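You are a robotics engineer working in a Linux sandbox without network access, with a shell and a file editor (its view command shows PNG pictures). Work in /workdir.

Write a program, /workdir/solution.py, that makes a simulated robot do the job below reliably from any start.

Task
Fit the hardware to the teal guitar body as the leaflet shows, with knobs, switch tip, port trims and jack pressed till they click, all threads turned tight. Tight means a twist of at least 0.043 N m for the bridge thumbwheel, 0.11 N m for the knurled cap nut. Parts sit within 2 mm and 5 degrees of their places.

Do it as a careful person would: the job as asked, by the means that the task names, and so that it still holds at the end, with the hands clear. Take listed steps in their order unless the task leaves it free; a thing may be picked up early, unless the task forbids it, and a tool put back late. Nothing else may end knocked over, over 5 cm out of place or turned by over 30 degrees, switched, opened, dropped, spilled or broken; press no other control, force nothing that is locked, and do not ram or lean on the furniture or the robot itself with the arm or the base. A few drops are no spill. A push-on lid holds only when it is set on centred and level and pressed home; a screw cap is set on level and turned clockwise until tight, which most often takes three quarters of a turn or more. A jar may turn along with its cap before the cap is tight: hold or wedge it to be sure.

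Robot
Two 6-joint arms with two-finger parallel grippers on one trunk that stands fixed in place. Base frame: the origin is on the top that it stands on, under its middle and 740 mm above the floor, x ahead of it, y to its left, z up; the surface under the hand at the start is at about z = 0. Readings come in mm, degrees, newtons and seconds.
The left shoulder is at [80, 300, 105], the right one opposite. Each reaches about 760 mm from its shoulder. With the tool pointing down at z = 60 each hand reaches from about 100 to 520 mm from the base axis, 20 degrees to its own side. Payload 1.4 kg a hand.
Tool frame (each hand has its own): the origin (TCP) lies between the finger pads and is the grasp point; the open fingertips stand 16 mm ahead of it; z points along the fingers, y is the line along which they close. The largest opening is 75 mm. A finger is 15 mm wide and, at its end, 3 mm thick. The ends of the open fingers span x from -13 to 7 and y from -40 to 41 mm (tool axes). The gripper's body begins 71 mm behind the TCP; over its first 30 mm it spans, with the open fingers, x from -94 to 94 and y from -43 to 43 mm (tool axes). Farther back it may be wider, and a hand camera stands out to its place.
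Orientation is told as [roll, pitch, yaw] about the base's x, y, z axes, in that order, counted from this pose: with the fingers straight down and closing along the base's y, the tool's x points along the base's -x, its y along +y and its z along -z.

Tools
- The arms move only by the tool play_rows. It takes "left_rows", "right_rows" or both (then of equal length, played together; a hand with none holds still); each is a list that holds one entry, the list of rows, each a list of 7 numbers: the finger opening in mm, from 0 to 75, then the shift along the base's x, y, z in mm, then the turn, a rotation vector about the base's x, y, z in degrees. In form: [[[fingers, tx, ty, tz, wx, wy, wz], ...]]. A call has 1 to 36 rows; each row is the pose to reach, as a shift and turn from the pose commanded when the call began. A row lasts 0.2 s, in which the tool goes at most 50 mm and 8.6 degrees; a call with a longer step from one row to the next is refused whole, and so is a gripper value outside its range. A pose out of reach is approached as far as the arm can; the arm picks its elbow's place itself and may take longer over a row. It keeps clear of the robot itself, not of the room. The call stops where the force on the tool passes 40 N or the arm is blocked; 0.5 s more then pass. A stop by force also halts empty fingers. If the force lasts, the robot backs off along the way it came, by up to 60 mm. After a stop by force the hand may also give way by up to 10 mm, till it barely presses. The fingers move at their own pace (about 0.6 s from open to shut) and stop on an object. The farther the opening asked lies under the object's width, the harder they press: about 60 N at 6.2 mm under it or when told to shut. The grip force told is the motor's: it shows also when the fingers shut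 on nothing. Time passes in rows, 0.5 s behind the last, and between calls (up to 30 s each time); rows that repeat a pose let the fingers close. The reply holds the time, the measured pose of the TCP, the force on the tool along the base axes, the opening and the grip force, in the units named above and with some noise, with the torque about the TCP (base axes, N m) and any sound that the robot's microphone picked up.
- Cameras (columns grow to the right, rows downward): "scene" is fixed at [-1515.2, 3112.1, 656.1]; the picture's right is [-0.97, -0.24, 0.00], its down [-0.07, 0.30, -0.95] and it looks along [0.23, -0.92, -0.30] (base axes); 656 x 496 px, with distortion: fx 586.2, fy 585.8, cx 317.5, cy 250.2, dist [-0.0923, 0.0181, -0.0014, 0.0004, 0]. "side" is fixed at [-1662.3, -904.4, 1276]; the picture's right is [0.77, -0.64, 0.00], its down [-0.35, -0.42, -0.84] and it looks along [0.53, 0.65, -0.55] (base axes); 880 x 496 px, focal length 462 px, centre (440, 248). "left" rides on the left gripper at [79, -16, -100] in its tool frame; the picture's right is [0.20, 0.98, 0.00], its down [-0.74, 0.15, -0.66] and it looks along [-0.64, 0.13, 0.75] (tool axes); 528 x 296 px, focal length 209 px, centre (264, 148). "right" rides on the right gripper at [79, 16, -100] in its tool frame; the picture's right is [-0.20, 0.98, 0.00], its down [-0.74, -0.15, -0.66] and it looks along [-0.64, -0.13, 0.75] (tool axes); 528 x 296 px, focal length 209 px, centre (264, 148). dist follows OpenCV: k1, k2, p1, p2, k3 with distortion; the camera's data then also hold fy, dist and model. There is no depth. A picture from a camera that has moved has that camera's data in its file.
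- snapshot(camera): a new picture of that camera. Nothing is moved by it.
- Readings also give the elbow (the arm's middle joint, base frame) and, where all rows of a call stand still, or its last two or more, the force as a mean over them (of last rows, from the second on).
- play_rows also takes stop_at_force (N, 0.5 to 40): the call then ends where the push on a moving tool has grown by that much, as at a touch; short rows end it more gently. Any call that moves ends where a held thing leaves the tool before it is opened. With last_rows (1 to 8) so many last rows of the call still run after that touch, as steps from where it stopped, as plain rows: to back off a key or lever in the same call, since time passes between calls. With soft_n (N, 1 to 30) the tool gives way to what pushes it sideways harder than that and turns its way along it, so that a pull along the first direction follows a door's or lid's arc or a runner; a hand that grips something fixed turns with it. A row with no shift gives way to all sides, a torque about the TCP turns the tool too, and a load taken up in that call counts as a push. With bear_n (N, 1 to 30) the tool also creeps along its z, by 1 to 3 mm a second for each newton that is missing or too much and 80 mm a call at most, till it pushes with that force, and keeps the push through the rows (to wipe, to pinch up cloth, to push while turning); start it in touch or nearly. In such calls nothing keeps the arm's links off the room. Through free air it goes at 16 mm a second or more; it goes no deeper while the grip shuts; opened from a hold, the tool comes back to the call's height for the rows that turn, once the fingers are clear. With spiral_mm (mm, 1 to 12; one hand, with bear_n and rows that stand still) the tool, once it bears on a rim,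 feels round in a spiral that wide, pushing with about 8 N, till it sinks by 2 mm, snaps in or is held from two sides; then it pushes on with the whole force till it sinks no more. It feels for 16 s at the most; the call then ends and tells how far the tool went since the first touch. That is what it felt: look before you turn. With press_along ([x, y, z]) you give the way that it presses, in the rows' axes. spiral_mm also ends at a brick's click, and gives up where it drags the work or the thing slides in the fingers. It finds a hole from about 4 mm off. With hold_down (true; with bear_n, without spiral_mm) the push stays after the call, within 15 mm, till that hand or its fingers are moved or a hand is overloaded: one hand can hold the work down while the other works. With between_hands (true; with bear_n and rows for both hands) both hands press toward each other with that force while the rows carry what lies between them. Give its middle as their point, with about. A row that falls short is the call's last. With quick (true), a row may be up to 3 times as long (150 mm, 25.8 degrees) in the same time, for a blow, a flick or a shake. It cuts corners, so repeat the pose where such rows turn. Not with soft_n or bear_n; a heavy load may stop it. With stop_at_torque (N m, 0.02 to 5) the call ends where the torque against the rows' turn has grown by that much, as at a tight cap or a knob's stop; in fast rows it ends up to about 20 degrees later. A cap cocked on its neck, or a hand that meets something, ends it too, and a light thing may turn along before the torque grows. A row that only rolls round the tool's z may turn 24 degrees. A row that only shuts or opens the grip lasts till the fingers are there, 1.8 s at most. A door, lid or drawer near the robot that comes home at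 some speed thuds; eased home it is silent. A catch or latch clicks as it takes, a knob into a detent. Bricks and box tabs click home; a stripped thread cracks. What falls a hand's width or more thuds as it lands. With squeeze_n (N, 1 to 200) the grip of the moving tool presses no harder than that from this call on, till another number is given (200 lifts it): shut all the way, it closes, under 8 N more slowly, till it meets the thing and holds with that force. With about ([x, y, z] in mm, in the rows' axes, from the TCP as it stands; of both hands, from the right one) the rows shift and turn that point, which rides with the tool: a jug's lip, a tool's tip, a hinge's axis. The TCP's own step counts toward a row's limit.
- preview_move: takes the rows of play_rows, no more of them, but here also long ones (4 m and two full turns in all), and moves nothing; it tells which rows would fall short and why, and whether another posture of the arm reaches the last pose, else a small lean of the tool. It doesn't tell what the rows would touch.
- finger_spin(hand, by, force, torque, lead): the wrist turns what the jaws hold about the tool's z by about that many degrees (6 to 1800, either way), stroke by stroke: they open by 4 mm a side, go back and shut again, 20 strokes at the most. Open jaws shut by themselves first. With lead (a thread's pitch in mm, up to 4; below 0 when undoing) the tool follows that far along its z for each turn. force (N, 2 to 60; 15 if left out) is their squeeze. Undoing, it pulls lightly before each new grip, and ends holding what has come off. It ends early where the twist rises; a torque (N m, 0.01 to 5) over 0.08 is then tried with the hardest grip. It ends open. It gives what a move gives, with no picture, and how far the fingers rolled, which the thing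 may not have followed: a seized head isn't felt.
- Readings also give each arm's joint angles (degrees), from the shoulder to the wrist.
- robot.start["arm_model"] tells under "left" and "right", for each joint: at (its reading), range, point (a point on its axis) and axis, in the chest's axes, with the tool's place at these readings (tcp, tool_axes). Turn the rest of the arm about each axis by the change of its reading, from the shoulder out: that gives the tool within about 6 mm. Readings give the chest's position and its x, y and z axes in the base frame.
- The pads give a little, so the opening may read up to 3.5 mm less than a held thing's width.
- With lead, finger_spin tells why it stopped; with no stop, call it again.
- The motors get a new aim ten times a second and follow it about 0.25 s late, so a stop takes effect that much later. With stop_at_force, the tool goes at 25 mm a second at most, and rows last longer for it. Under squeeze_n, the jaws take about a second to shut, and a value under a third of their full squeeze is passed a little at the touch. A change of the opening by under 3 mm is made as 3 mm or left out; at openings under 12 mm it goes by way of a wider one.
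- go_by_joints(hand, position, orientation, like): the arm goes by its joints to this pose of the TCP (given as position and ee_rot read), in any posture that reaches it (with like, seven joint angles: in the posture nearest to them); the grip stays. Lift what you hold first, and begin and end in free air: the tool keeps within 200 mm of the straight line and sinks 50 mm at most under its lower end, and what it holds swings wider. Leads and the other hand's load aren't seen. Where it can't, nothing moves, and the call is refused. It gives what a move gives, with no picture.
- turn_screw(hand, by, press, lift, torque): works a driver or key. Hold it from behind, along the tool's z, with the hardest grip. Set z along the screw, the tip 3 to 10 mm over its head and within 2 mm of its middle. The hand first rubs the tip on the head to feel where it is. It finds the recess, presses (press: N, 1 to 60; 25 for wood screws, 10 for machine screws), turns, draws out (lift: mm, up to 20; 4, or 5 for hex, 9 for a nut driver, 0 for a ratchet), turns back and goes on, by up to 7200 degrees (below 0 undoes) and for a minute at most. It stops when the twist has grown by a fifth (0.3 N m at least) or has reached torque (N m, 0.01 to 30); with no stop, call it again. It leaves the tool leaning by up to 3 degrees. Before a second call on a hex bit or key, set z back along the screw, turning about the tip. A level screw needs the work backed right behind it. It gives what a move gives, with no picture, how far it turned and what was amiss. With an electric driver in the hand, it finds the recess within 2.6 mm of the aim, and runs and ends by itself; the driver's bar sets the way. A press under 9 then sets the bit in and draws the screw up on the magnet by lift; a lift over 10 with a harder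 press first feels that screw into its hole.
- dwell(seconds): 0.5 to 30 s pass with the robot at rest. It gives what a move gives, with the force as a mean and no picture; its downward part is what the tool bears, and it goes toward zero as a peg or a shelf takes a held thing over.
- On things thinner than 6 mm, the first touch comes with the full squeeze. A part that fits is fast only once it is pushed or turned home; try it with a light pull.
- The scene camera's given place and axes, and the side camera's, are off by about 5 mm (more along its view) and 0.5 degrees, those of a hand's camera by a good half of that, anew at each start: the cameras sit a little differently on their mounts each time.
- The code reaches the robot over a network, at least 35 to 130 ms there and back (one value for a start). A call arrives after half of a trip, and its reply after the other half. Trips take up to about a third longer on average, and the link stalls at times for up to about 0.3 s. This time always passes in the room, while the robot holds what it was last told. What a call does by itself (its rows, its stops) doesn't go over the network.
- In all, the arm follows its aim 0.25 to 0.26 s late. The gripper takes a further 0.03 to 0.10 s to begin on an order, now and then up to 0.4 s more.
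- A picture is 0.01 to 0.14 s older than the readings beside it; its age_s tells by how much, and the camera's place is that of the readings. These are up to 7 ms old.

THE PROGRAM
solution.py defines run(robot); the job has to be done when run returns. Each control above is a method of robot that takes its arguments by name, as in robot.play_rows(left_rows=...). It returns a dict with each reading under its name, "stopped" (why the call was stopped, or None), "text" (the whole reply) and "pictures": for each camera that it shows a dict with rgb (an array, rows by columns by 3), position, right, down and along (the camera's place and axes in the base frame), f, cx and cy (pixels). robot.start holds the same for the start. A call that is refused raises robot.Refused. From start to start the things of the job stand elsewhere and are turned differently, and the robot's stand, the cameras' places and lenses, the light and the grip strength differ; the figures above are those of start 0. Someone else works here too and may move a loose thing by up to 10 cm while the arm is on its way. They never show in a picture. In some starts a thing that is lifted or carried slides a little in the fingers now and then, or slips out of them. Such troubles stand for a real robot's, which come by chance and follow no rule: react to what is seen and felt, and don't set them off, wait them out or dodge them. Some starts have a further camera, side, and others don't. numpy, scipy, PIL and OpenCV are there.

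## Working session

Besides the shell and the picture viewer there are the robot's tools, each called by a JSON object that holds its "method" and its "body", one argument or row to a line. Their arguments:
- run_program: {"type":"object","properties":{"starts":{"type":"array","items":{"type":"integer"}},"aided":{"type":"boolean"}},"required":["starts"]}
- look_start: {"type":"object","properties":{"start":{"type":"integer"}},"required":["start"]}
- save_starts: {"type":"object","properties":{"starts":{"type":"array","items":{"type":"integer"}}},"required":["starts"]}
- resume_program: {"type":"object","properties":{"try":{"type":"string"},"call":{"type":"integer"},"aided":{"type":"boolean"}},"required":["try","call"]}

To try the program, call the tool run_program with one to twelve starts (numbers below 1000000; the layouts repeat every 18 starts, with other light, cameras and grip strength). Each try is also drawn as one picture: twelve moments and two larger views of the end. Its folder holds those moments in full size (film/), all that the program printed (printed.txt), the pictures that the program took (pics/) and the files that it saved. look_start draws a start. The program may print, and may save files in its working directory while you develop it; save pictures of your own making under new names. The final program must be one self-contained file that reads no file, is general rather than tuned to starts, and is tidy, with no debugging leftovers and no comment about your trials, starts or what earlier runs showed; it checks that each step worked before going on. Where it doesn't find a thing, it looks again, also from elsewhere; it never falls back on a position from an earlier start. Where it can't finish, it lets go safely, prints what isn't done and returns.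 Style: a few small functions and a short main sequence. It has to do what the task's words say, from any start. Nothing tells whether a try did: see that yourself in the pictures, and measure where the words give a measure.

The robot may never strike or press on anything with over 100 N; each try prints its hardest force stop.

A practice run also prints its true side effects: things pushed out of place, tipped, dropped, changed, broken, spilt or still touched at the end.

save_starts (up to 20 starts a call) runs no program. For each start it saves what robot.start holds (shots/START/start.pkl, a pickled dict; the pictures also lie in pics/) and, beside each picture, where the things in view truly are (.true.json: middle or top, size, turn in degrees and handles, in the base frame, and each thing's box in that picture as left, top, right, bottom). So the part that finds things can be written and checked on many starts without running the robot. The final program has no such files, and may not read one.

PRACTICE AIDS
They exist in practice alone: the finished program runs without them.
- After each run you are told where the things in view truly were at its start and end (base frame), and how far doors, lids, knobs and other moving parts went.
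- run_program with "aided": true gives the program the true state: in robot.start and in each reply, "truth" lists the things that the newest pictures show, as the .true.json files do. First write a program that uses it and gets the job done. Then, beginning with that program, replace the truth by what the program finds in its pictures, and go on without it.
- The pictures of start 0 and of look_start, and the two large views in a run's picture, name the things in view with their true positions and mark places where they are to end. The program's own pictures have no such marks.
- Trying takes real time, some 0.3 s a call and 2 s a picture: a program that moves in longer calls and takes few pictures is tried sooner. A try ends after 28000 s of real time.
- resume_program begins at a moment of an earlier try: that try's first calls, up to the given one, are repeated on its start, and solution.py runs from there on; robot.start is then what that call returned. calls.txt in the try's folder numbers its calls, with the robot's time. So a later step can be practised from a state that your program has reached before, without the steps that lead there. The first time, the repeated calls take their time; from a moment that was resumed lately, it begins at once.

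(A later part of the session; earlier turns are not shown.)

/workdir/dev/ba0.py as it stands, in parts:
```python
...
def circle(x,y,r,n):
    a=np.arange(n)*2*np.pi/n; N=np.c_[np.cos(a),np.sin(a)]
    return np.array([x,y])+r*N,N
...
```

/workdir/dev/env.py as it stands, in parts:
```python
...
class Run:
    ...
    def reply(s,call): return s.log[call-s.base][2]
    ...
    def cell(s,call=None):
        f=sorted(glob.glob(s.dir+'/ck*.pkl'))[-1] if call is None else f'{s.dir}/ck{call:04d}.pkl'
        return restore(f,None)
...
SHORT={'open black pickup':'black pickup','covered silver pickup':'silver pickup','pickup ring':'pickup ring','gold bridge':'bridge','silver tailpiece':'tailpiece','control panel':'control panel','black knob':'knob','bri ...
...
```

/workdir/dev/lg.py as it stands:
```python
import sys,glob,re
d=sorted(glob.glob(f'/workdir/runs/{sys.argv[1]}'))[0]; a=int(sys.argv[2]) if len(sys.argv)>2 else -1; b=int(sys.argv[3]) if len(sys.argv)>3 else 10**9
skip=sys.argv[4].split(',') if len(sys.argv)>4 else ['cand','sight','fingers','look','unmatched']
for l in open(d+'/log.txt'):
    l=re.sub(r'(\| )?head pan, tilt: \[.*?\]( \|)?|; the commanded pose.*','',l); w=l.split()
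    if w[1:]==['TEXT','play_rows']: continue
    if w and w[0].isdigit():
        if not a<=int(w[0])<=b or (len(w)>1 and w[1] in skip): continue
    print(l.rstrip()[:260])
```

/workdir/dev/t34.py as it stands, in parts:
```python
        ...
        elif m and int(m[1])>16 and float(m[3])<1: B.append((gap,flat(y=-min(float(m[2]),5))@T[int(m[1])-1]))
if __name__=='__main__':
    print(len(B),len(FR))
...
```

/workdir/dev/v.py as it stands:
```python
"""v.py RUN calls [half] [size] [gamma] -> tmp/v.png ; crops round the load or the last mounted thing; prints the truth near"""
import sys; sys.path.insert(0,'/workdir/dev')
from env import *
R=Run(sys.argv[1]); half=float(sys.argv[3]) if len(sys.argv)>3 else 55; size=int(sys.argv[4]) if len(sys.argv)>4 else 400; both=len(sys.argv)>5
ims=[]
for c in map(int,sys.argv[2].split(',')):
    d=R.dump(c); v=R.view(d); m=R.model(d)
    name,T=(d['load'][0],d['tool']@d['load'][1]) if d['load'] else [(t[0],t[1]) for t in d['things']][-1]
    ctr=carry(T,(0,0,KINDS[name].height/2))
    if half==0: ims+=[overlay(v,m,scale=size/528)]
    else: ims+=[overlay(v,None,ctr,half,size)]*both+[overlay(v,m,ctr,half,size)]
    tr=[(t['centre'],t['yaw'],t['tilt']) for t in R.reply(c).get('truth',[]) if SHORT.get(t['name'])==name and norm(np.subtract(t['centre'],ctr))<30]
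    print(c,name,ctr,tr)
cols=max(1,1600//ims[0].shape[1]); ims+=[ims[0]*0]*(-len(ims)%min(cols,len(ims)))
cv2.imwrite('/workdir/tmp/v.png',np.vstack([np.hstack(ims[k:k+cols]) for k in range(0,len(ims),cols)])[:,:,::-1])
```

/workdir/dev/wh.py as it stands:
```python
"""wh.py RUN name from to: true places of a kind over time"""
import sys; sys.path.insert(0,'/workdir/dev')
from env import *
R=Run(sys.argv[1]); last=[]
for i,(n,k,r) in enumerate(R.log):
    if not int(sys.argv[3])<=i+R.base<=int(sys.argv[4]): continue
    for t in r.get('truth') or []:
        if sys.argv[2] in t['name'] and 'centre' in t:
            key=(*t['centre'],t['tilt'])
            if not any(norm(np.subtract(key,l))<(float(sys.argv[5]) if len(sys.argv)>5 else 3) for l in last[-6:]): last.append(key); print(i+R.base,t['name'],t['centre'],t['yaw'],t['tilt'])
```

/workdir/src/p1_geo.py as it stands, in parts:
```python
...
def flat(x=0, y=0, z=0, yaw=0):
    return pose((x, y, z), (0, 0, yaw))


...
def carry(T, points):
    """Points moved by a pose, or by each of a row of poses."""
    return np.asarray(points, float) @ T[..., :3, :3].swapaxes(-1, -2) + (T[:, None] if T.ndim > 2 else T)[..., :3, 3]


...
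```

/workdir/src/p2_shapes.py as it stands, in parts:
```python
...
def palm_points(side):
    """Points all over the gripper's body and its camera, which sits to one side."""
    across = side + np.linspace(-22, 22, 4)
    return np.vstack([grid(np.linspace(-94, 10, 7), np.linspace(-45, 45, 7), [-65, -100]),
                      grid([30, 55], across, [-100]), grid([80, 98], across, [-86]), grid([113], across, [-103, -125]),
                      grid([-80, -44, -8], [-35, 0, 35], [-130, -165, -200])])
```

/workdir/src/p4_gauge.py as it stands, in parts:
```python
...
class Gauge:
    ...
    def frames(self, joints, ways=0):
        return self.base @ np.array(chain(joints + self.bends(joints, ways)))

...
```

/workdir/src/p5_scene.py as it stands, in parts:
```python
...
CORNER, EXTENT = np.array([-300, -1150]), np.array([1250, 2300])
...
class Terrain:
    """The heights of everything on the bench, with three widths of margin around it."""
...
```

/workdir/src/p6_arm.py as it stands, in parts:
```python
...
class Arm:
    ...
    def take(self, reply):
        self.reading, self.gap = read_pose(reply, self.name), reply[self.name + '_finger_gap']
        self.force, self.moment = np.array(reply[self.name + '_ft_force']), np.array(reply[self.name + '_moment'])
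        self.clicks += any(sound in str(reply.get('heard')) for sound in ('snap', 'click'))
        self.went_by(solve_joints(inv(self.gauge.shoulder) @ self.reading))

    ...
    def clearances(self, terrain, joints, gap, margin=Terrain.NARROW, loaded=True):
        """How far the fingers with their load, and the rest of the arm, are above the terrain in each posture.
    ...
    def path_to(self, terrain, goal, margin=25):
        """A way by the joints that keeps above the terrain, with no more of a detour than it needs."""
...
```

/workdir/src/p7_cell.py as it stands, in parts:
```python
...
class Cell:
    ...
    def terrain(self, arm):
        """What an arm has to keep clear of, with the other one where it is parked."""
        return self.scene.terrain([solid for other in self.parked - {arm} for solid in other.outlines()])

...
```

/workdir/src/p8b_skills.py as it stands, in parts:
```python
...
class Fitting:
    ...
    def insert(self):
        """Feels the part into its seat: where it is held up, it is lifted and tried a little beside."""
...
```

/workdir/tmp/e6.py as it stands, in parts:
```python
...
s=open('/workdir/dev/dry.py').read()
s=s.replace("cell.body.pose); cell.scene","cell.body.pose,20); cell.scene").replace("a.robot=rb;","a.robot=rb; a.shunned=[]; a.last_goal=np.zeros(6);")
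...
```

```bash
cd /workdir; ls runs/018_start24/film | head -40; ls runs/018_start24/pics | sed 's/^[0-9]*_//' | sort | uniq -c; python3 - <<'E'
import sys; sys.path.insert(0,'dev')
from env import *
R=Run('018_start34')
for i in (0,len(R.log)-3,len(R.log)-4,len(R.log)-5,len(R.log)-6):
    n,k,r=R.log[i]
    print(i,n,[(t['name'],t.get('centre'),t.get('yaw')) for t in r.get('truth') or []][:60])
E
```

```text
00_0s.png
01_54s.png
02_151s.png
03_242s.png
04_381s.png
05_718s.png
06_886s.png
07_1214s.png
08_1492s.png
09_1835s.png
10_2505s.png
11_2681s.png
    401 left.json
    401 left.png
     35 right.json
     35 right.png
      1 scene.json
      1 scene.png
      1 side.json
      1 side.png
0 start [('open black pickup', [205.0, -553.0, 12.0], 83.0), ('covered silver pickup', [119.0, -522.0, 12.0], 1.0), ('pickup ring', [399.0, -557.0, 4.0], -148.0), ('pickup ring', [554.0, -614.0, 4.0], -73.0), ('gold bridge', [344.0, -82.0, 6.0], -88.0), ('silver tailpiece', [513.0, 31.0, 6.0], 126.0), ('control panel', [323.0, -14.0, 18.0], 3.0), ('black knob', [78.0, -44.0, 9.0], -6.0), ('black knob', [616.0, 157.0, 9.0], -64.0), ('black knob', [141.0, -88.0, 9.0], -162.0), ('black knob', [81.0, -128.0, 9.0], -39.0), ('bridge thumbwheel', [221.0, -706.0, 23.0], -89.0), ('knurled cap nut', [301.0, -705.0, 27.0], -89.0), ('bridge thumbwheel', [261.0, -705.0, 23.0], -89.0), ('knurled cap nut', [341.0, -704.0, 27.0], -89.0), ('amber switch tip', [381.0, -703.0, 29.0], -89.0)]
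1779 snapshot [('open black pickup', [351.0, -289.0, 40.0], 90.0), ('covered silver pickup', [351.0, -372.0, 40.0], 90.0), ('pickup ring', [350.0, -289.0, 42.0], -91.0), ('pickup ring', [350.0, -372.0, 42.0], -90.0), ('gold bridge', [351.0, -243.0, 52.0], -91.0), ('silver tailpiece', [351.0, -189.0, 47.0], 90.0), ('control panel', [256.0, -241.0, 39.0], -89.0), ('black knob', [256.0, -208.0, 51.0], 13.0), ('black knob', [256.0, -270.0, 51.0], -115.0), ('black knob', [255.0, -177.0, 51.0], -174.0), ('black knob', [256.0, -239.0, 51.0], 24.0), ('bridge thumbwheel', [387.0, -257.0, 42.0], 169.0), ('knurled cap nut', [393.0, -188.0, 56.0], -35.0), ('bridge thumbwheel', [314.0, -244.0, 43.0], 74.0), ('knurled cap nut', [309.0, -189.0, 56.0], 173.0), ('amber switch tip', [257.0, -304.0, 56.0], -179.0)]
1778 play_rows [('open black pickup', [351.0, -289.0, 40.0], 90.0), ('covered silver pickup', [351.0, -372.0, 40.0], 90.0), ('pickup ring', [350.0, -289.0, 42.0], -91.0), ('pickup ring', [350.0, -372.0, 42.0], -90.0), ('gold bridge', [351.0, -243.0, 52.0], -91.0), ('silver tailpiece', [351.0, -189.0, 47.0], 90.0), ('control panel', [256.0, -241.0, 39.0], -89.0), ('black knob', [256.0, -208.0, 51.0], 13.0), ('black knob', [256.0, -270.0, 51.0], -115.0), ('black knob', [255.0, -177.0, 51.0], -174.0), ('black knob', [256.0, -239.0, 51.0], 24.0), ('bridge thumbwheel', [387.0, -257.0, 42.0], 169.0), ('knurled cap nut', [393.0, -188.0, 56.0], -35.0), ('bridge thumbwheel', [314.0, -244.0, 43.0], 74.0), ('knurled cap nut', [309.0, -189.0, 56.0], 173.0), ('amber switch tip', [257.0, -304.0, 56.0], -179.0)]
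1777 snapshot [('open black pickup', [351.0, -289.0, 40.0], 90.0), ('covered silver pickup', [351.0, -372.0, 40.0], 90.0), ('pickup ring', [350.0, -289.0, 42.0], -91.0), ('pickup ring', [350.0, -372.0, 42.0], -90.0), ('gold bridge', [351.0, -243.0, 52.0], -91.0), ('silver tailpiece', [351.0, -189.0, 47.0], 90.0), ('control panel', [256.0, -241.0, 39.0], -89.0), ('black knob', [256.0, -208.0, 51.0], 13.0), ('black knob', [256.0, -270.0, 51.0], -115.0), ('black knob', [255.0, -177.0, 51.0], -174.0), ('black knob', [256.0, -239.0, 51.0], 24.0), ('bridge thumbwheel', [387.0, -257.0, 42.0], 169.0), ('knurled cap nut', [393.0, -188.0, 56.0], -35.0), ('bridge thumbwheel', [314.0, -244.0, 43.0], 74.0), ('knurled cap nut', [309.0, -189.0, 56.0], 173.0), ('amber switch tip', [257.0, -304.0, 56.0], -179.0)]
1776 play_rows [('open black pickup', [351.0, -289.0, 40.0], 90.0), ('covered silver pickup', [351.0, -372.0, 40.0], 90.0), ('pickup ring', [350.0, -289.0, 42.0], -91.0), ('pickup ring', [350.0, -372.0, 42.0], -90.0), ('gold bridge', [351.0, -243.0, 52.0], -91.0), ('silver tailpiece', [351.0, -189.0, 47.0], 90.0), ('control panel', [256.0, -241.0, 39.0], -89.0), ('black knob', [256.0, -208.0, 51.0], 13.0), ('black knob', [256.0, -270.0, 51.0], -115.0), ('black knob', [255.0, -177.0, 51.0], -174.0), ('black knob', [256.0, -239.0, 51.0], 24.0), ('bridge thumbwheel', [387.0, -257.0, 42.0], 169.0), ('knurled cap nut', [393.0, -188.0, 56.0], -35.0), ('bridge thumbwheel', [314.0, -244.0, 43.0], 74.0), ('knurled cap nut', [309.0, -189.0, 56.0], 173.0), ('amber switch tip', [257.0, -304.0, 56.0], -179.0)]
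```

```bash
cd /workdir; grep -n "PRINT\|CHECKPOINT" runs/018_start24/log.txt | cut -c1-150; python3 dev/lg.py 018_start24 1578 1815 cand,sight,fingers,look,unmatched,push,line,load,focus,press | head -120
```

```text
220:67 CHECKPOINT survey real 140 cpu 16
288:119 CHECKPOINT black pickup real 221 cpu 20
301:121 PRINT silver pickup: the silver pickup is gone
393:193 CHECKPOINT silver pickup real 372 cpu 27
452:232 CHECKPOINT pickup ring real 436 cpu 30
507:267 CHECKPOINT pickup ring real 507 cpu 33
572:314 CHECKPOINT tailpiece real 593 cpu 36
657:430 PRINT cap nut: the fingers did not close well on the cap nut
668:433 PRINT cap nut: the cap nut was moved
690:450 CHECKPOINT cap nut real 1007 cpu 43
774:568 CHECKPOINT cap nut real 1436 cpu 46
844:655 CHECKPOINT thumbwheel real 1706 cpu 49
915:739 CHECKPOINT thumbwheel real 1927 cpu 53
924:741 PRINT bridge: the bridge was moved
978:781 CHECKPOINT bridge real 1975 cpu 57
1042:843 CHECKPOINT control panel real 2106 cpu 82
1047:845 PRINT switch tip: the switch tip was moved
1097:880 CHECKPOINT switch tip real 2186 cpu 85
1405:1093 PRINT knob: the knob did not go in
1479:1147 CHECKPOINT knob real 2642 cpu 108
1536:1186 CHECKPOINT knob real 2721 cpu 114
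1597:1231 CHECKPOINT knob real 2814 cpu 119
1915:1467 CHECKPOINT knob real 3220 cpu 134
1927:1469 PRINT jack: the jack is gone
1955:1499 PRINT jack: the jack is gone
2061:1578 CHECKPOINT jack real 3419 cpu 166
2121:1639 CHECKPOINT large port trim real 3491 cpu 170
2181:1703 CHECKPOINT small port trim real 3563 cpu 177
2185:1705 PRINT small port trim: the small port trim is gone
2313:1805 PRINT FAILED no small port trim was found
2314:1805 CHECKPOINT small port trim real 3713 cpu 205
1578 INSPECT jack 0.81 93 0.09 [-0.01 0.10 -0.01 -0.05 0.55 -0.01]
1578 locate jack 0.81 93 [0.20 0.14 0.00 -0.00 0.00 -0.01]
1578 CHECKPOINT jack real 3419 cpu 166
1578 PLAN large port trim left 9.24 True 0.00 0.00 [235.6 747.2] 52
1585 at grasp [-0.08 -0.15 -0.29 0.04 0.11 0.12]
1586 gripped 37.0 39 [1.40 4.00 2.20]
1601 PROBE large port trim -0.38 [-0.22 0.48 -0.85] [-4.17 -0.99 11.6 0.10 -0.41 0.18] [3.20 1.30 5.60]
1616 TRY large port trim 0 [0.00 0.00] [-0.92 0.58 2.84 -0.08 -0.19 -0.22] 12.0 [3.60 1.30 6.70]
1620 INSPECT large port trim 0.77 158 0.67 [-0.18 0.08 0.40 -0.12 0.78 -0.03]
1620 locate large port trim 0.76 158 [-0.05 0.30 0.00 0.00 0.00 -0.03]
1620 TAP large port trim left 0.00
1636 TEXT play_rows heard: snap
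1639 INSPECT large port trim 0.90 141 0.36 [-0.00 -0.23 0.07 0.83 -0.16 -0.01]
1639 locate large port trim 0.89 142 [-0.03 -0.47 -0.00 0.00 -0.00 -0.00]
1639 CHECKPOINT large port trim real 3491 cpu 170
1639 PLAN small port trim left 67.7 True 20.0 20.0 [475.9 637.5] 44
1649 at grasp [0.61 0.69 2.28 0.12 -0.18 0.07]
1650 gripped 29.4 31 [3.50 3.80 0.70]
1665 PROBE small port trim 1.72 [-0.22 0.15 -0.97] [-3.13 -3.21 13.7 -0.63 -0.17 0.34] [2.30 2.30 5.70]
1679 TRY small port trim 0 [0.00 0.00] [0.21 -0.37 7.14 -0.96 -0.49 0.08] 12.1 [1.00 2.60 7.20]
1683 INSPECT small port trim 0.64 117 0.06 [-0.07 0.26 -0.46 -0.81 -1.79 0.01]
1683 locate small port trim 0.64 117 [-0.45 0.43 0.00 0.00 -0.00 0.01]
1683 TAP small port trim left 0.00
1700 TEXT play_rows heard: snap
1703 INSPECT small port trim 0.77 106 -0.02 [0.09 0.11 -0.37 0.38 -1.25 -0.01]
1703 locate small port trim 0.81 106 [-0.18 -0.11 -0.00 0.00 -0.00 -0.01]
1703 CHECKPOINT small port trim real 3563 cpu 177
1703 PLAN small port trim left 144.2 False 39.0 39.0 [579.4 590.2] 44
1705 PRINT small port trim: the small port trim is gone
1706 TEXT play_rows stops so far: 1, the hardest at 40 N | stopped in row 1 (left hand): the force on the tool passed its limit at 40 N (the readings are from after the stop)
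1707 TEXT play_rows stops so far: 1, the hardest at 40 N
1709 TEXT play_rows stops so far: 1, the hardest at 40 N
1711 TEXT play_rows stops so far: 1, the hardest at 40 N
1713 TEXT play_rows stops so far: 1, the hardest at 40 N
1715 TEXT play_rows stops so far: 1, the hardest at 40 N
1717 TEXT play_rows stops so far: 1, the hardest at 40 N
1719 TEXT play_rows stops so far: 1, the hardest at 40 N
1721 TEXT play_rows stops so far: 1, the hardest at 40 N
1723 TEXT play_rows stops so far: 1, the hardest at 40 N
1725 TEXT play_rows stops so far: 1, the hardest at 40 N
1727 TEXT play_rows stops so far: 1, the hardest at 40 N
1729 TEXT play_rows stops so far: 1, the hardest at 40 N
1730 TEXT play_rows stops so far: 1, the hardest at 40 N
1732 TEXT play_rows stops so far: 1, the hardest at 40 N
1734 TEXT play_rows stops so far: 1, the hardest at 40 N
1736 TEXT play_rows stops so far: 1, the hardest at 40 N
1738 TEXT play_rows stops so far: 1, the hardest at 40 N
1740 TEXT play_rows stops so far: 1, the hardest at 40 N
1742 TEXT play_rows stops so far: 1, the hardest at 40 N
1744 TEXT play_rows stops so far: 1, the hardest at 40 N
1746 TEXT play_rows stops so far: 1, the hardest at 40 N
1748 TEXT play_rows stops so far: 1, the hardest at 40 N
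1750 TEXT play_rows stops so far: 1, the hardest at 40 N
1752 TEXT play_rows stops so far: 1, the hardest at 40 N
1754 TEXT play_rows stops so far: 1, the hardest at 40 N
1756 TEXT play_rows stops so far: 1, the hardest at 40 N
1758 TEXT play_rows stops so far: 1, the hardest at 40 N
1760 TEXT play_rows stops so far: 1, the hardest at 40 N
1762 TEXT play_rows stops so far: 1, the hardest at 40 N
1764 TEXT play_rows stops so far: 1, the hardest at 40 N
1766 TEXT play_rows stops so far: 1, the hardest at 40 N
1768 TEXT play_rows stops so far: 1, the hardest at 40 N
1770 TEXT play_rows stops so far: 1, the hardest at 40 N
1771 TEXT play_rows stops so far: 1, the hardest at 40 N
1773 TEXT play_rows stops so far: 1, the hardest at 40 N
1774 TEXT play_rows stops so far: 1, the hardest at 40 N
1775 TEXT play_rows stops so far: 1, the hardest at 40 N
1777 TEXT play_rows stops so far: 1, the hardest at 40 N
1779 TEXT play_rows stops so far: 1, the hardest at 40 N
1781 TEXT play_rows stops so far: 1, the hardest at 40 N
1783 TEXT play_rows stops so far: 1, the hardest at 40 N
1785 TEXT play_rows stops so far: 1, the hardest at 40 N
1787 TEXT play_rows stops so far: 1, the hardest at 40 N
1789 TEXT play_rows the right forearm leant on something, up to 37 N | stops so far: 2, the hardest at 40 N | stopped in row 22 (right hand): the arm was blocked (forearm on something outside)
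1790 TEXT play_rows the right forearm leant on something, up to 6 N | stops so far: 2, the hardest at 40 N
1792 TEXT play_rows stops so far: 2, the hardest at 40 N
1794 TEXT play_rows stops so far: 2, the hardest at 40 N
1796 TEXT play_rows stops so far: 2, the hardest at 40 N
1798 TEXT play_rows stops so far: 2, the hardest at 40 N
1800 TEXT play_rows the right forearm leant on something, up to 25 N | stops so far: 3, the hardest at 40 N | stopped in row 15 (right hand): the arm was blocked (forearm on something outside)
1801 TEXT play_rows stops so far: 3, the hardest at 40 N
1803 TEXT play_rows stops so far: 3, the hardest at 40 N
1804 TEXT play_rows stops so far: 3, the hardest at 40 N
1805 PRINT FAILED no small port trim was found
1805 CHECKPOINT small port trim real 3713 cpu 205
1806 TEXT play_rows stops so far: 3, the hardest at 40 N
1807 TEXT play_rows stops so far: 3, the hardest at 40 N
1808 TEXT play_rows stops so far: 3, the hardest at 40 N
1809 TEXT play_rows stops so far: 3, the hardest at 40 N
1811 TEXT play_rows stops so far: 3, the hardest at 40 N
1813 TEXT play_rows stops so far: 3, the hardest at 40 N
1814 TEXT play_rows stops so far: 3, the hardest at 40 N
1814 END real 3730 cpu 206
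```

View /workdir/runs/018_start24/film.png

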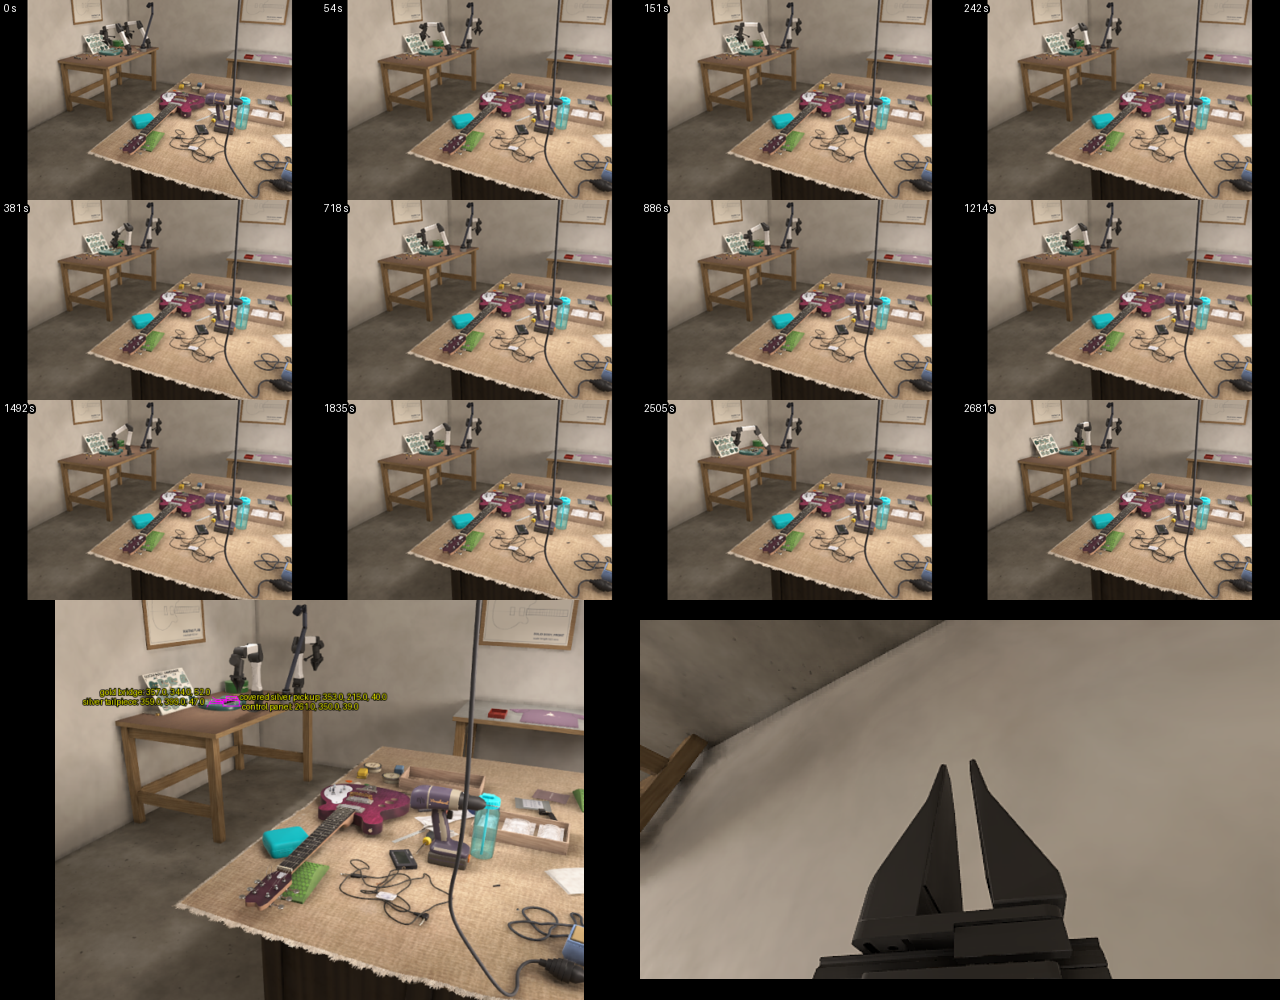

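```bash
cd /workdir; grep -h "leant\|blocked\|passed its limit" runs/01[678]_start*/log.txt | wc -l;  grep "leant\|blocked\|passed its limit" runs/01[678]_start*/log.txt | cut -c1-260; python3 dev/lg.py 018_start24 1703 1712 cand,TEXT; python3 dev/wh.py 018_start24 "small port" 0 2000; python3 dev/wh.py 018_start24 "guitar body" 0 2000 1.5;  python3 dev/v.py 018_start24 1705,1708 0 800
```

```text
6
runs/018_start23/log.txt:1254 TEXT play_rows stops so far: 1, the hardest at 41 N | stopped in row 2 (right hand): the force on the tool passed its limit at 41 N (the readings are from after the stop); the commanded pose is now the measured one
runs/018_start23/log.txt:1254 PRINT jack: the right arm was stopped: stopped in row 2 (right hand): the force on the tool passed its limit at 41 N (the readings are from after the stop); the commanded pose is now the measured one
runs/018_start24/log.txt:1706 TEXT play_rows stops so far: 1, the hardest at 40 N | stopped in row 1 (left hand): the force on the tool passed its limit at 40 N (the readings are from after the stop); the commanded pose is now the measured one
runs/018_start24/log.txt:1789 TEXT play_rows the right forearm leant on something, up to 37 N | stops so far: 2, the hardest at 40 N | stopped in row 22 (right hand): the arm was blocked (forearm on something outside); the commanded pose is now the measured on
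runs/018_start24/log.txt:1790 TEXT play_rows the right forearm leant on something, up to 6 N | stops so far: 2, the hardest at 40 N
runs/018_start24/log.txt:1800 TEXT play_rows the right forearm leant on something, up to 25 N | stops so far: 3, the hardest at 40 N | stopped in row 15 (right hand): the arm was blocked (forearm on something outside); the commanded pose is now the measured on
1703 focus 0.56 1673 [0.66 0.30 0.70 -0.29 -0.01 0.18]
1703 INSPECT small port trim 0.77 106 -0.02 [0.09 0.11 -0.37 0.38 -1.25 -0.01]
1703 locate small port trim 0.81 106 [-0.18 -0.11 -0.00 0.00 -0.00 -0.01]
1703 CHECKPOINT small port trim real 3563 cpu 177
1703 PLAN small port trim left 144.2 False 39.0 39.0 [579.4 590.2] 44
1705 unmatched small port trim 0.09 143
1705 look left [28.2 48.0 49.5 41.1 1.46 -1.75] [0.57 0.13] 0
1705 PRINT small port trim: the small port trim is gone
1708 sight small port trim 0.57 230 5.71 [0.77 0.48 -0.31 0.47 0.55 0.87]
1708 look left [43.7 21.2 85.0 64.5 -20.3 42.0] [0.44 0.12] 1
1710 look left [27.8 28.0 60.7 66.6 15.3 27.7] [0.46 0.13] 0
1712 sight small port trim 0.54 1523 9.82 [-0.35 0.03 -0.96 1.08 0.35 -0.36]
1712 look left [38.4 16.3 89.0 55.6 -32.5 81.8] [0.50 0.13] 1
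0 small port trim [484.0, 640.0, 8.0] 129.0 0
3 small port trim [588.0, 593.0, 8.0] 46.0 0
1642 small port trim [589.0, 750.0, 8.0] 55.0 0
1651 small port trim [487.0, 643.0, 49.0] 129.0 5
1652 small port trim [474.0, 360.0, 75.0] 95.0 0
1716 small port trim [473.0, 360.0, 34.0] 95.0 0
1720 small port trim [589.0, 758.0, 8.0] 56.0 0
0 teal guitar body [358.0, 301.0, 29.0] -90.0 0
428 teal guitar body [361.0, 290.0, 29.0] -92.0 0
431 teal guitar body [361.0, 288.0, 29.0] -92.0 0
1705 small port trim [462.84 357.31  33.54] []
1708 small port trim [462.67 357.38  33.55] []
```

View /workdir/tmp/v.png

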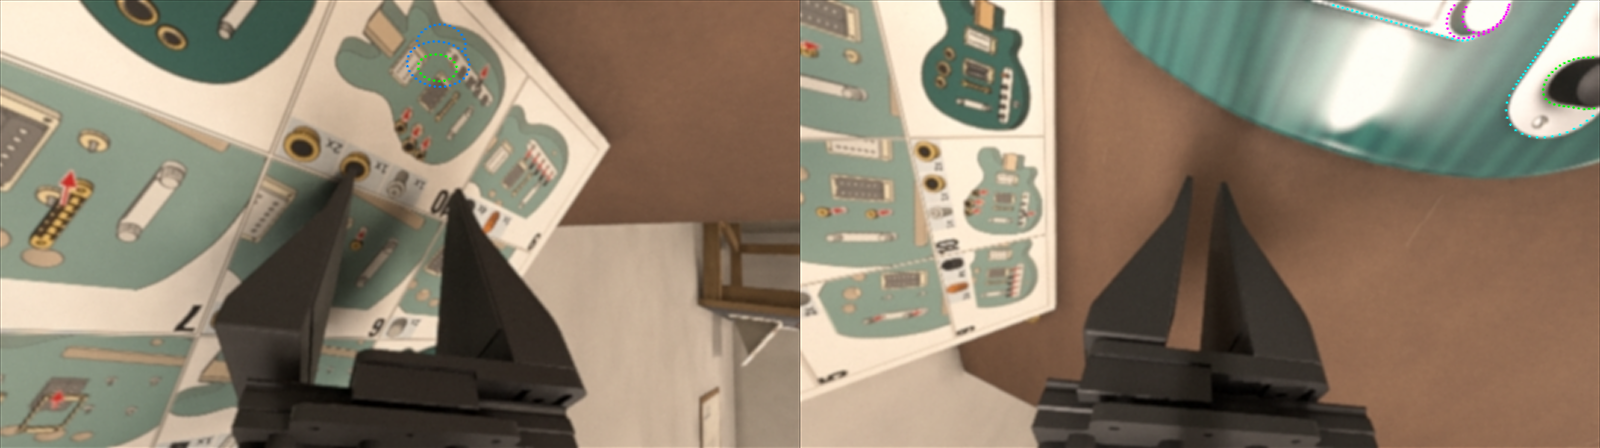

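```bash
cd /workdir; python3 - <<'E'
import sys; sys.path.insert(0,'dev')
from env import *
R=Run('018_start24')
last=None
for i,(n,k,r) in enumerate(R.log):
    for t in r.get('truth') or []:
        if t['name'] not in SHORT:
            key=(t['name'],tuple(t.get('centre',t.get('top',[]))),t.get('yaw'),t.get('tilt'))
            if not hasattr(R,'s'): R.s=set()
            if key not in R.s: R.s.add(key); print(i,t)
E
python3 dev/v.py 018_start24 3,5,1642,1720 0 800
```

```text
0 {'name': 'lid', 'centre': [615.0, -250.0, 88.0], 'size': [202.0, 202.0, 34.0], 'yaw': -90.0, 'tilt': 0, 'foot_top_z': [71.0, 105.0], 'handles': [[615.0, -250.0, 100.0]]}
0 {'name': 'hardware leaflet', 'centre': [644.0, 300.0, 133.0], 'size': [420.0, 193.0, 265.0], 'yaw': -90.0, 'tilt': 0, 'foot_top_z': [0.0, 265.0]}
43 {'name': 'biscuit tin', 'centre': [615.0, -250.0, 43.0], 'size': [196.0, 196.0, 85.0], 'yaw': -90.0, 'tilt': 0, 'foot_top_z': [0.0, 85.0]}
1470 {'name': 'hardware leaflet', 'centre': [644.0, 525.0, 133.0], 'size': [420.0, 193.0, 265.0], 'yaw': -93.0, 'tilt': 0, 'foot_top_z': [0.0, 265.0]}
1705 {'name': 'hardware leaflet', 'centre': [654.0, 534.0, 133.0], 'size': [420.0, 193.0, 265.0], 'yaw': -90.0, 'tilt': 0, 'foot_top_z': [0.0, 265.0]}
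1706 {'name': 'hardware leaflet', 'centre': [654.0, 533.0, 133.0], 'size': [420.0, 193.0, 265.0], 'yaw': -90.0, 'tilt': 0, 'foot_top_z': [0.0, 265.0]}
3 black pickup [421.87  50.15  11.54] [([442.0, 55.0, 12.0], -175.0, 0)]
5 jack [549.73  -8.55   9.66] [([561.0, -6.0, 10.0], 159.0, 80)]
1642 large port trim [453.29 317.52  33.54] [([464.0, 321.0, 34.0], 93.0, 0)]
1720 small port trim [463.2  356.5   33.53] []
```

View /workdir/tmp/v.png

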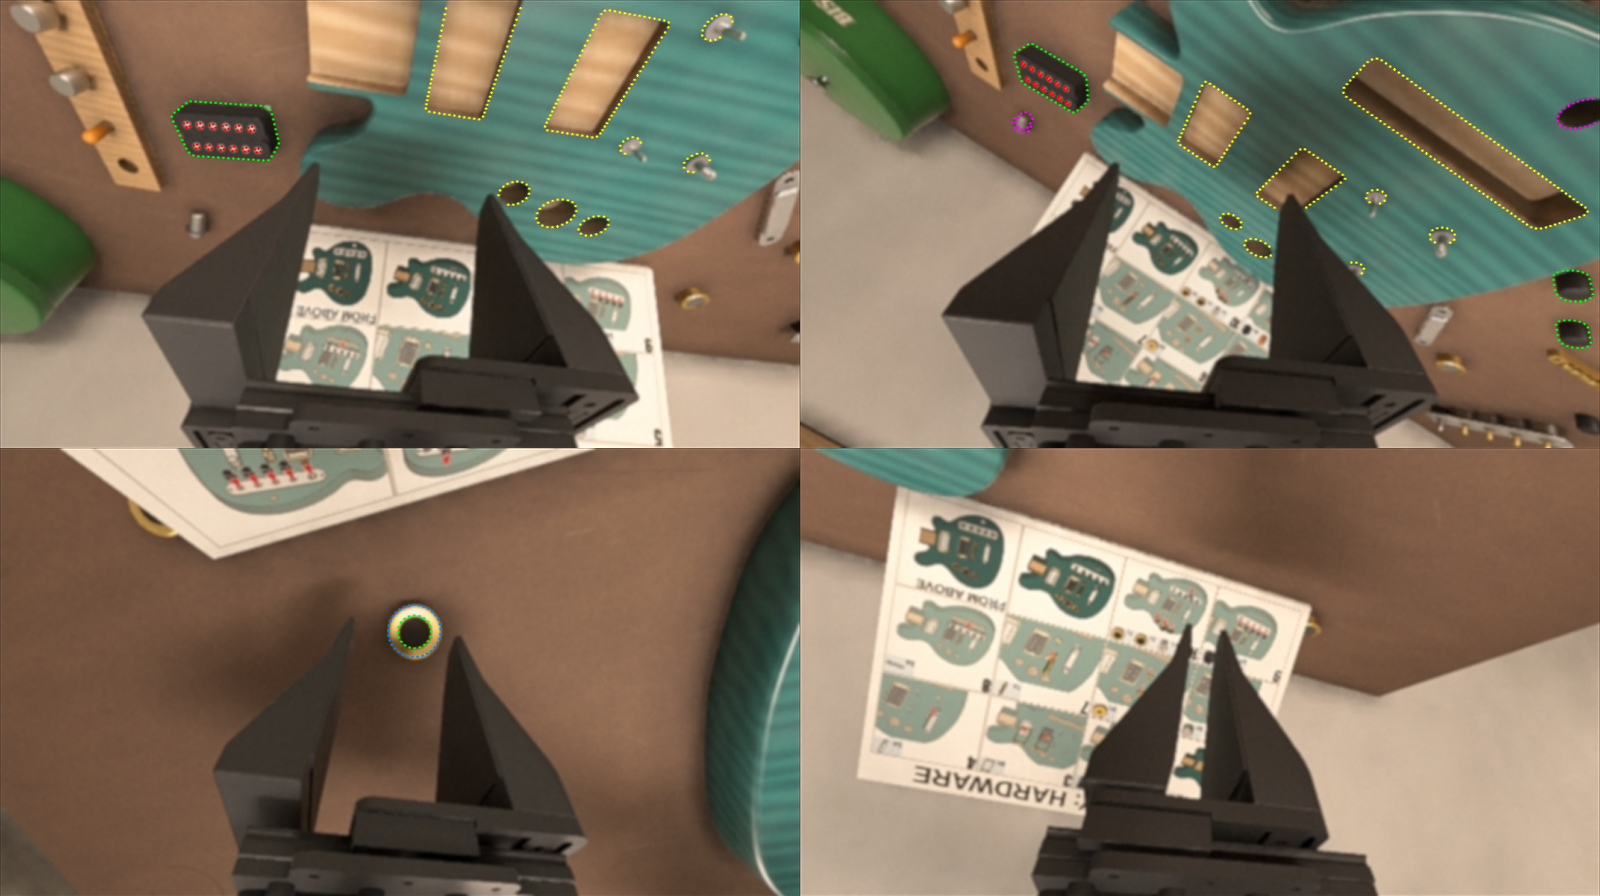

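```bash
cd /workdir; python3 dev/lg.py 018_start24 1467 1510 cand,sight; python3 dev/v.py 018_start24 1469,1472,1474,1499 0 800; python3 - <<'E'
import sys; sys.path.insert(0,'dev')
from env import *
R=Run('018_start24')
for i in range(1467,1473):
    n,k,r=R.log[i]; print(i,n,r.get('left_position'),r.get('left_ee_rot'),r.get('left_joint angles'),r.get('left_ft_force'),r.get('stopped'),len(k.get('left_rows',[[]])[0]),[t['centre'] for t in r.get('truth') or [] if 'leaf' in t['name']])
E
```

```text
1467 focus 0.67 1528 [0.59 0.60 0.47 -0.04 -0.08 0.08]
1467 INSPECT knob 0.99 55 0.73 [0.05 0.46 0.15 3.32 -1.18 0.01]
1467 locate knob 0.99 56 [-0.04 0.13 0.00 0.00 -0.00 -0.00]
1467 CHECKPOINT knob real 3220 cpu 134
1467 PLAN jack left 136.4 True 39.0 41.5 [568.8 -12.1] 35
1469 unmatched jack 0.36 129
1469 new jack [549.6 -10.9] -13.8 0.51
1469 look left [-36.8 50.9 44.9 48.3 21.3 24.2] [0.73 0.13] 1
1469 PRINT jack: the jack is gone
1469 PLAN jack right 261.8 False 39.0 39.0 [534.2 -7.38] 35
1474 look right [37.4 53.1 39.3 52.8 -29.9 -42.0] [0.78 0.15] 1
1476 focus 0.78 115 [-0.98 0.58 0.32 -0.00 -0.02 -0.08]
1483 at grasp [-0.33 -0.55 -0.51 -0.23 -0.24 0.46]
1484 gripped 20.5 22 [0.40 -0.20 1.20]
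1487 look right [33.3 -11.8 133.1 17.2 16.2 23.1] [0.94 0.15] 2
1487 load False 0.83 81 [0.48 -0.39 -0.03 -0.05 -0.08 -0.31]
1489 push 3.30 left 7.97 lag -0.73 [0.50 0.70 -0.10]
1490 push 4.03 left 6.70 lag 2.03 [-0.70 -0.60 4.80]
1491 push 1.50 left 6.52 lag 3.35 [-1.20 -1.30 5.60]
1492 put down [315.1 -104.8 -0.16] 1.43 [-1.00 -0.20 2.10]
1494 PLAN jack left 115.3 True 39.0 41.5 [307.8 -117.7] 35
1499 unmatched jack 0.44 124
1499 look left [-47.4 36.2 69.2 58.4 -37.1 -72.5] [0.62 0.14] 1
1499 PRINT jack: the jack is gone
1501 look left [-49.6 17.2 78.3 66.1 -14.2 -46.1] [0.53 0.13] 1
1503 look left [-62.6 28.1 67.0 75.2 18.0 32.5] [0.67 0.13] 2
1505 look left [-50.1 12.3 85.1 76.3 5.01 40.1] [0.56 0.12] 2
1510 look right [29.7 -2.41 104.5 67.4 6.59 48.2] [1.14 0.13] 1
1469 jack [548.36 -10.88   9.69] [([561.0, -6.0, 10.0], 159.0, 80)]
1467 snapshot None None None None None 0 []
1468 play_rows [550.7, -12.8, 92.7] [2.1, -41.0, -6.4] [36.8, 50.8, 0.0, 44.9, 48.3, 111.3, 24.2] [0.7, -0.2, 0.5] None 19 []
1469 snapshot None None None None None 0 [[644.0, 300.0, 133.0]]
1470 play_rows [481.2, 513.6, 150.5] [4.6, -30.7, 39.0] [-23.8, 28.5, 0.0, 65.4, 57.3, 102.2, 13.3] [3.4, 1.1, 0.9] None 18 [[644.0, 525.0, 133.0]]
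1471 play_rows [5.0, 601.1, 189.5] [0.0, -20.1, 100.2] [-100.4, -0.1, 0.0, 89.8, 70.1, 89.9, -0.1] [0.5, 2.3, 1.5] None 17 []
1472 play_rows [5.0, 601.0, 189.5] [0.0, -20.1, 100.2] [-100.4, -0.1, 0.0, 89.8, 70.1, 89.9, -0.1] [0.0, 2.0, 1.5] None 0 []Traceback (most recent call last):
  File "/workdir/dev/v.py", line 7, in <module>
    d=R.dump(c); v=R.view(d); m=R.model(d)
  File "/workdir/dev/env.py", line 24, in dump
    def dump(s,call): return [d for d in s.dumps if d['call']==call][-1]
                             ~~~~~~~~~~~~~~~~~~~~~~~~~~~~~~~~~~~~~~~^^^^
IndexError: list index out of range
```

View /workdir/tmp/v.png

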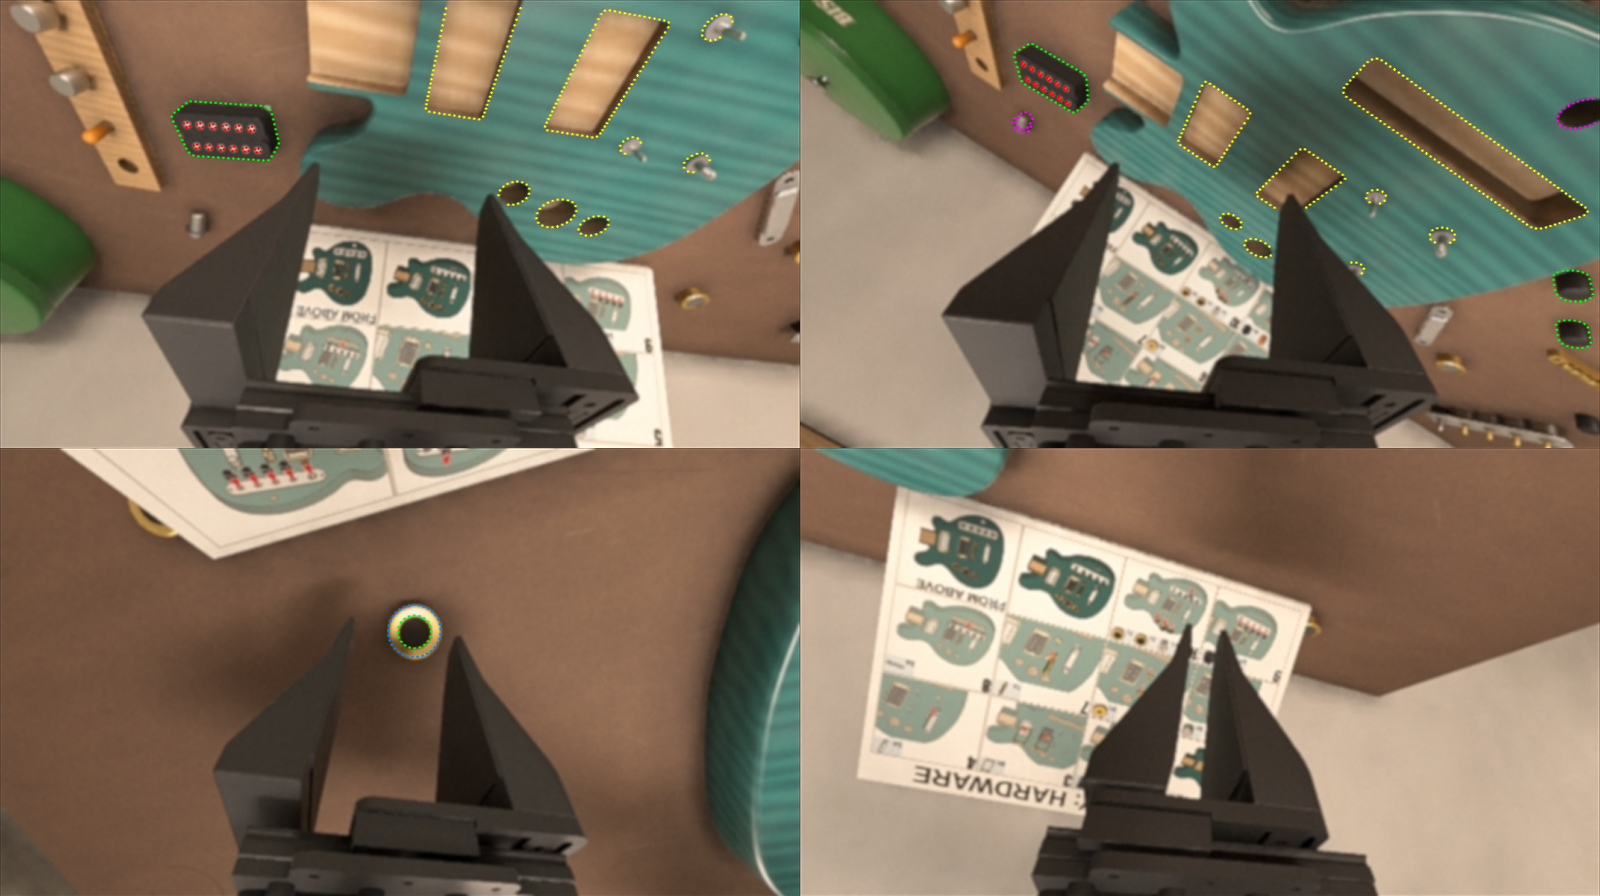

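```bash
cd /workdir; cat > dev/tm.py <<'E'
"""tm.py RUN:CK ... : terrain maps"""
import sys; sys.path.insert(0,'/workdir/dev')
from env import *
def tmap(cell,R=None,margin=0):
    t=cell.scene.terrain(); m=t.maps[margin]
    im=cv2.applyColorMap(np.clip(m*0.85,0,255).astype(np.uint8),cv2.COLORMAP_TURBO)
    b=np.kron(cell.scene.bare,np.ones((5,5)))>0
    im[(m==0)&~b]=(90,90,90)
    px=lambda p:(int((p[1]-CORNER[1])/2),int((p[0]-CORNER[0])/2))
    if R:
        done=set()
        for n,k,r in R.log:
            for t in r.get('truth') or []:
                if t['name'] in('hardware leaflet','biscuit tin') and t['name'] not in done:
                    done.add(t['name']); T=flat(*t['centre'][:2],0,t['yaw']); a,b_=np.array(t['size'][:2])/2
                    cv2.polylines(im,[np.array([px(p) for p in carry(T,[(a,b_,0),(-a,b_,0),(-a,-b_,0),(a,-b_,0)])])],True,(255,255,255),2)
    return im,px
if __name__=='__main__':
    ims=[]
    for a in sys.argv[1:]:
        r,c=a.split(':'); R=Run(r); im,px=tmap(R.cell(int(c) if c else None),R); cv2.putText(im,a,(10,30),0,1,(255,255,255),2); ims.append(im if len(sys.argv)<3 else cv2.resize(im,None,fx=0.66 if len(sys.argv)<6 else .45,fy=0.66 if len(sys.argv)<6 else .45,interpolation=cv2.INTER_AREA))
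    cols=1 if len(ims)==1 else 2 if len(ims)<5 else 3; ims+=[ims[0]*0]*(-len(ims)%cols)
    cv2.imwrite('/workdir/tmp/v.png',np.vstack([np.hstack(ims[k:k+cols]) for k in range(0,len(ims),cols)]))
E
python3 - <<'E'
import sys; sys.path.insert(0,'dev')
from env import *
from tm import tmap
R=Run('018_start24'); cell=R.cell(1467); arm=cell.arms[0]
im,px=tmap(cell,R)
arm.take(R.reply(1468)); goal=np.array([100,0,90,70,0,0]); ter=cell.terrain(arm)
path=arm.path_to(ter,goal)
f,p,a=arm.clearances(ter,path,35,Terrain.WIDE)
print(np.c_[path,f,p,a][::4].round(0))
for T in arm.gauge.frames(path)[-1][::4]:
    for q in carry(T,palm_points(-16))[::3]: cv2.circle(im,px(q),1,(255,255,255),-1)
    cv2.circle(im,px(T[:3,3]),3,(255,0,255),-1)
cv2.imwrite('tmp/v.png',im)
E
```

```text
[[-37.  51.  45.  48.  21.  24.  46.  75.  75.]
 [-30.  48.  47.  49.  20.  23.  77. 101.  86.]
 [-23.  46.  49.  51.  19.  22.  85.  74.  74.]
 [-16.  43.  52.  52.  18.  21.  93.  84.  84.]
 [ -9.  41.  54.  53.  17.  19. 101.  95.  95.]
 [ -2.  38.  56.  54.  16.  18. 108. 105. 105.]
 [  5.  35.  59.  55.  15.  17. 115. 115. 114.]
 [ 12.  33.  61.  56.  14.  16. 122. 124. 105.]
 [ 19.  30.  63.  57.  13.  14. 128. 108. 108.]
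 [ 26.  28.  65.  58.  12.  13. 134. 116. 116.]
 [ 32.  25.  68.  59.  11.  12. 139. 149. 124.]
 [ 39.  23.  70.  60.   9.  11. 144. 156. 149.]
 [ 46.  20.  72.  61.   8.  10. 148. 172. 163.]
 [ 53.  17.  75.  63.   7.   8. 152. 199. 169.]
 [ 60.  15.  77.  64.   6.   7. 156. 153. 185.]
 [ 67.  12.  79.  65.   5.   6. 158. 156. 219.]
 [ 74.  10.  81.  66.   4.   5. 161. 158. 223.]
 [ 81.   7.  84.  67.   3.   3. 163. 160. 227.]
 [ 88.   5.  86.  68.   2.   2. 164. 161. 231.]
 [ 95.   2.  88.  69.   1.   1. 165. 162. 234.]]
```

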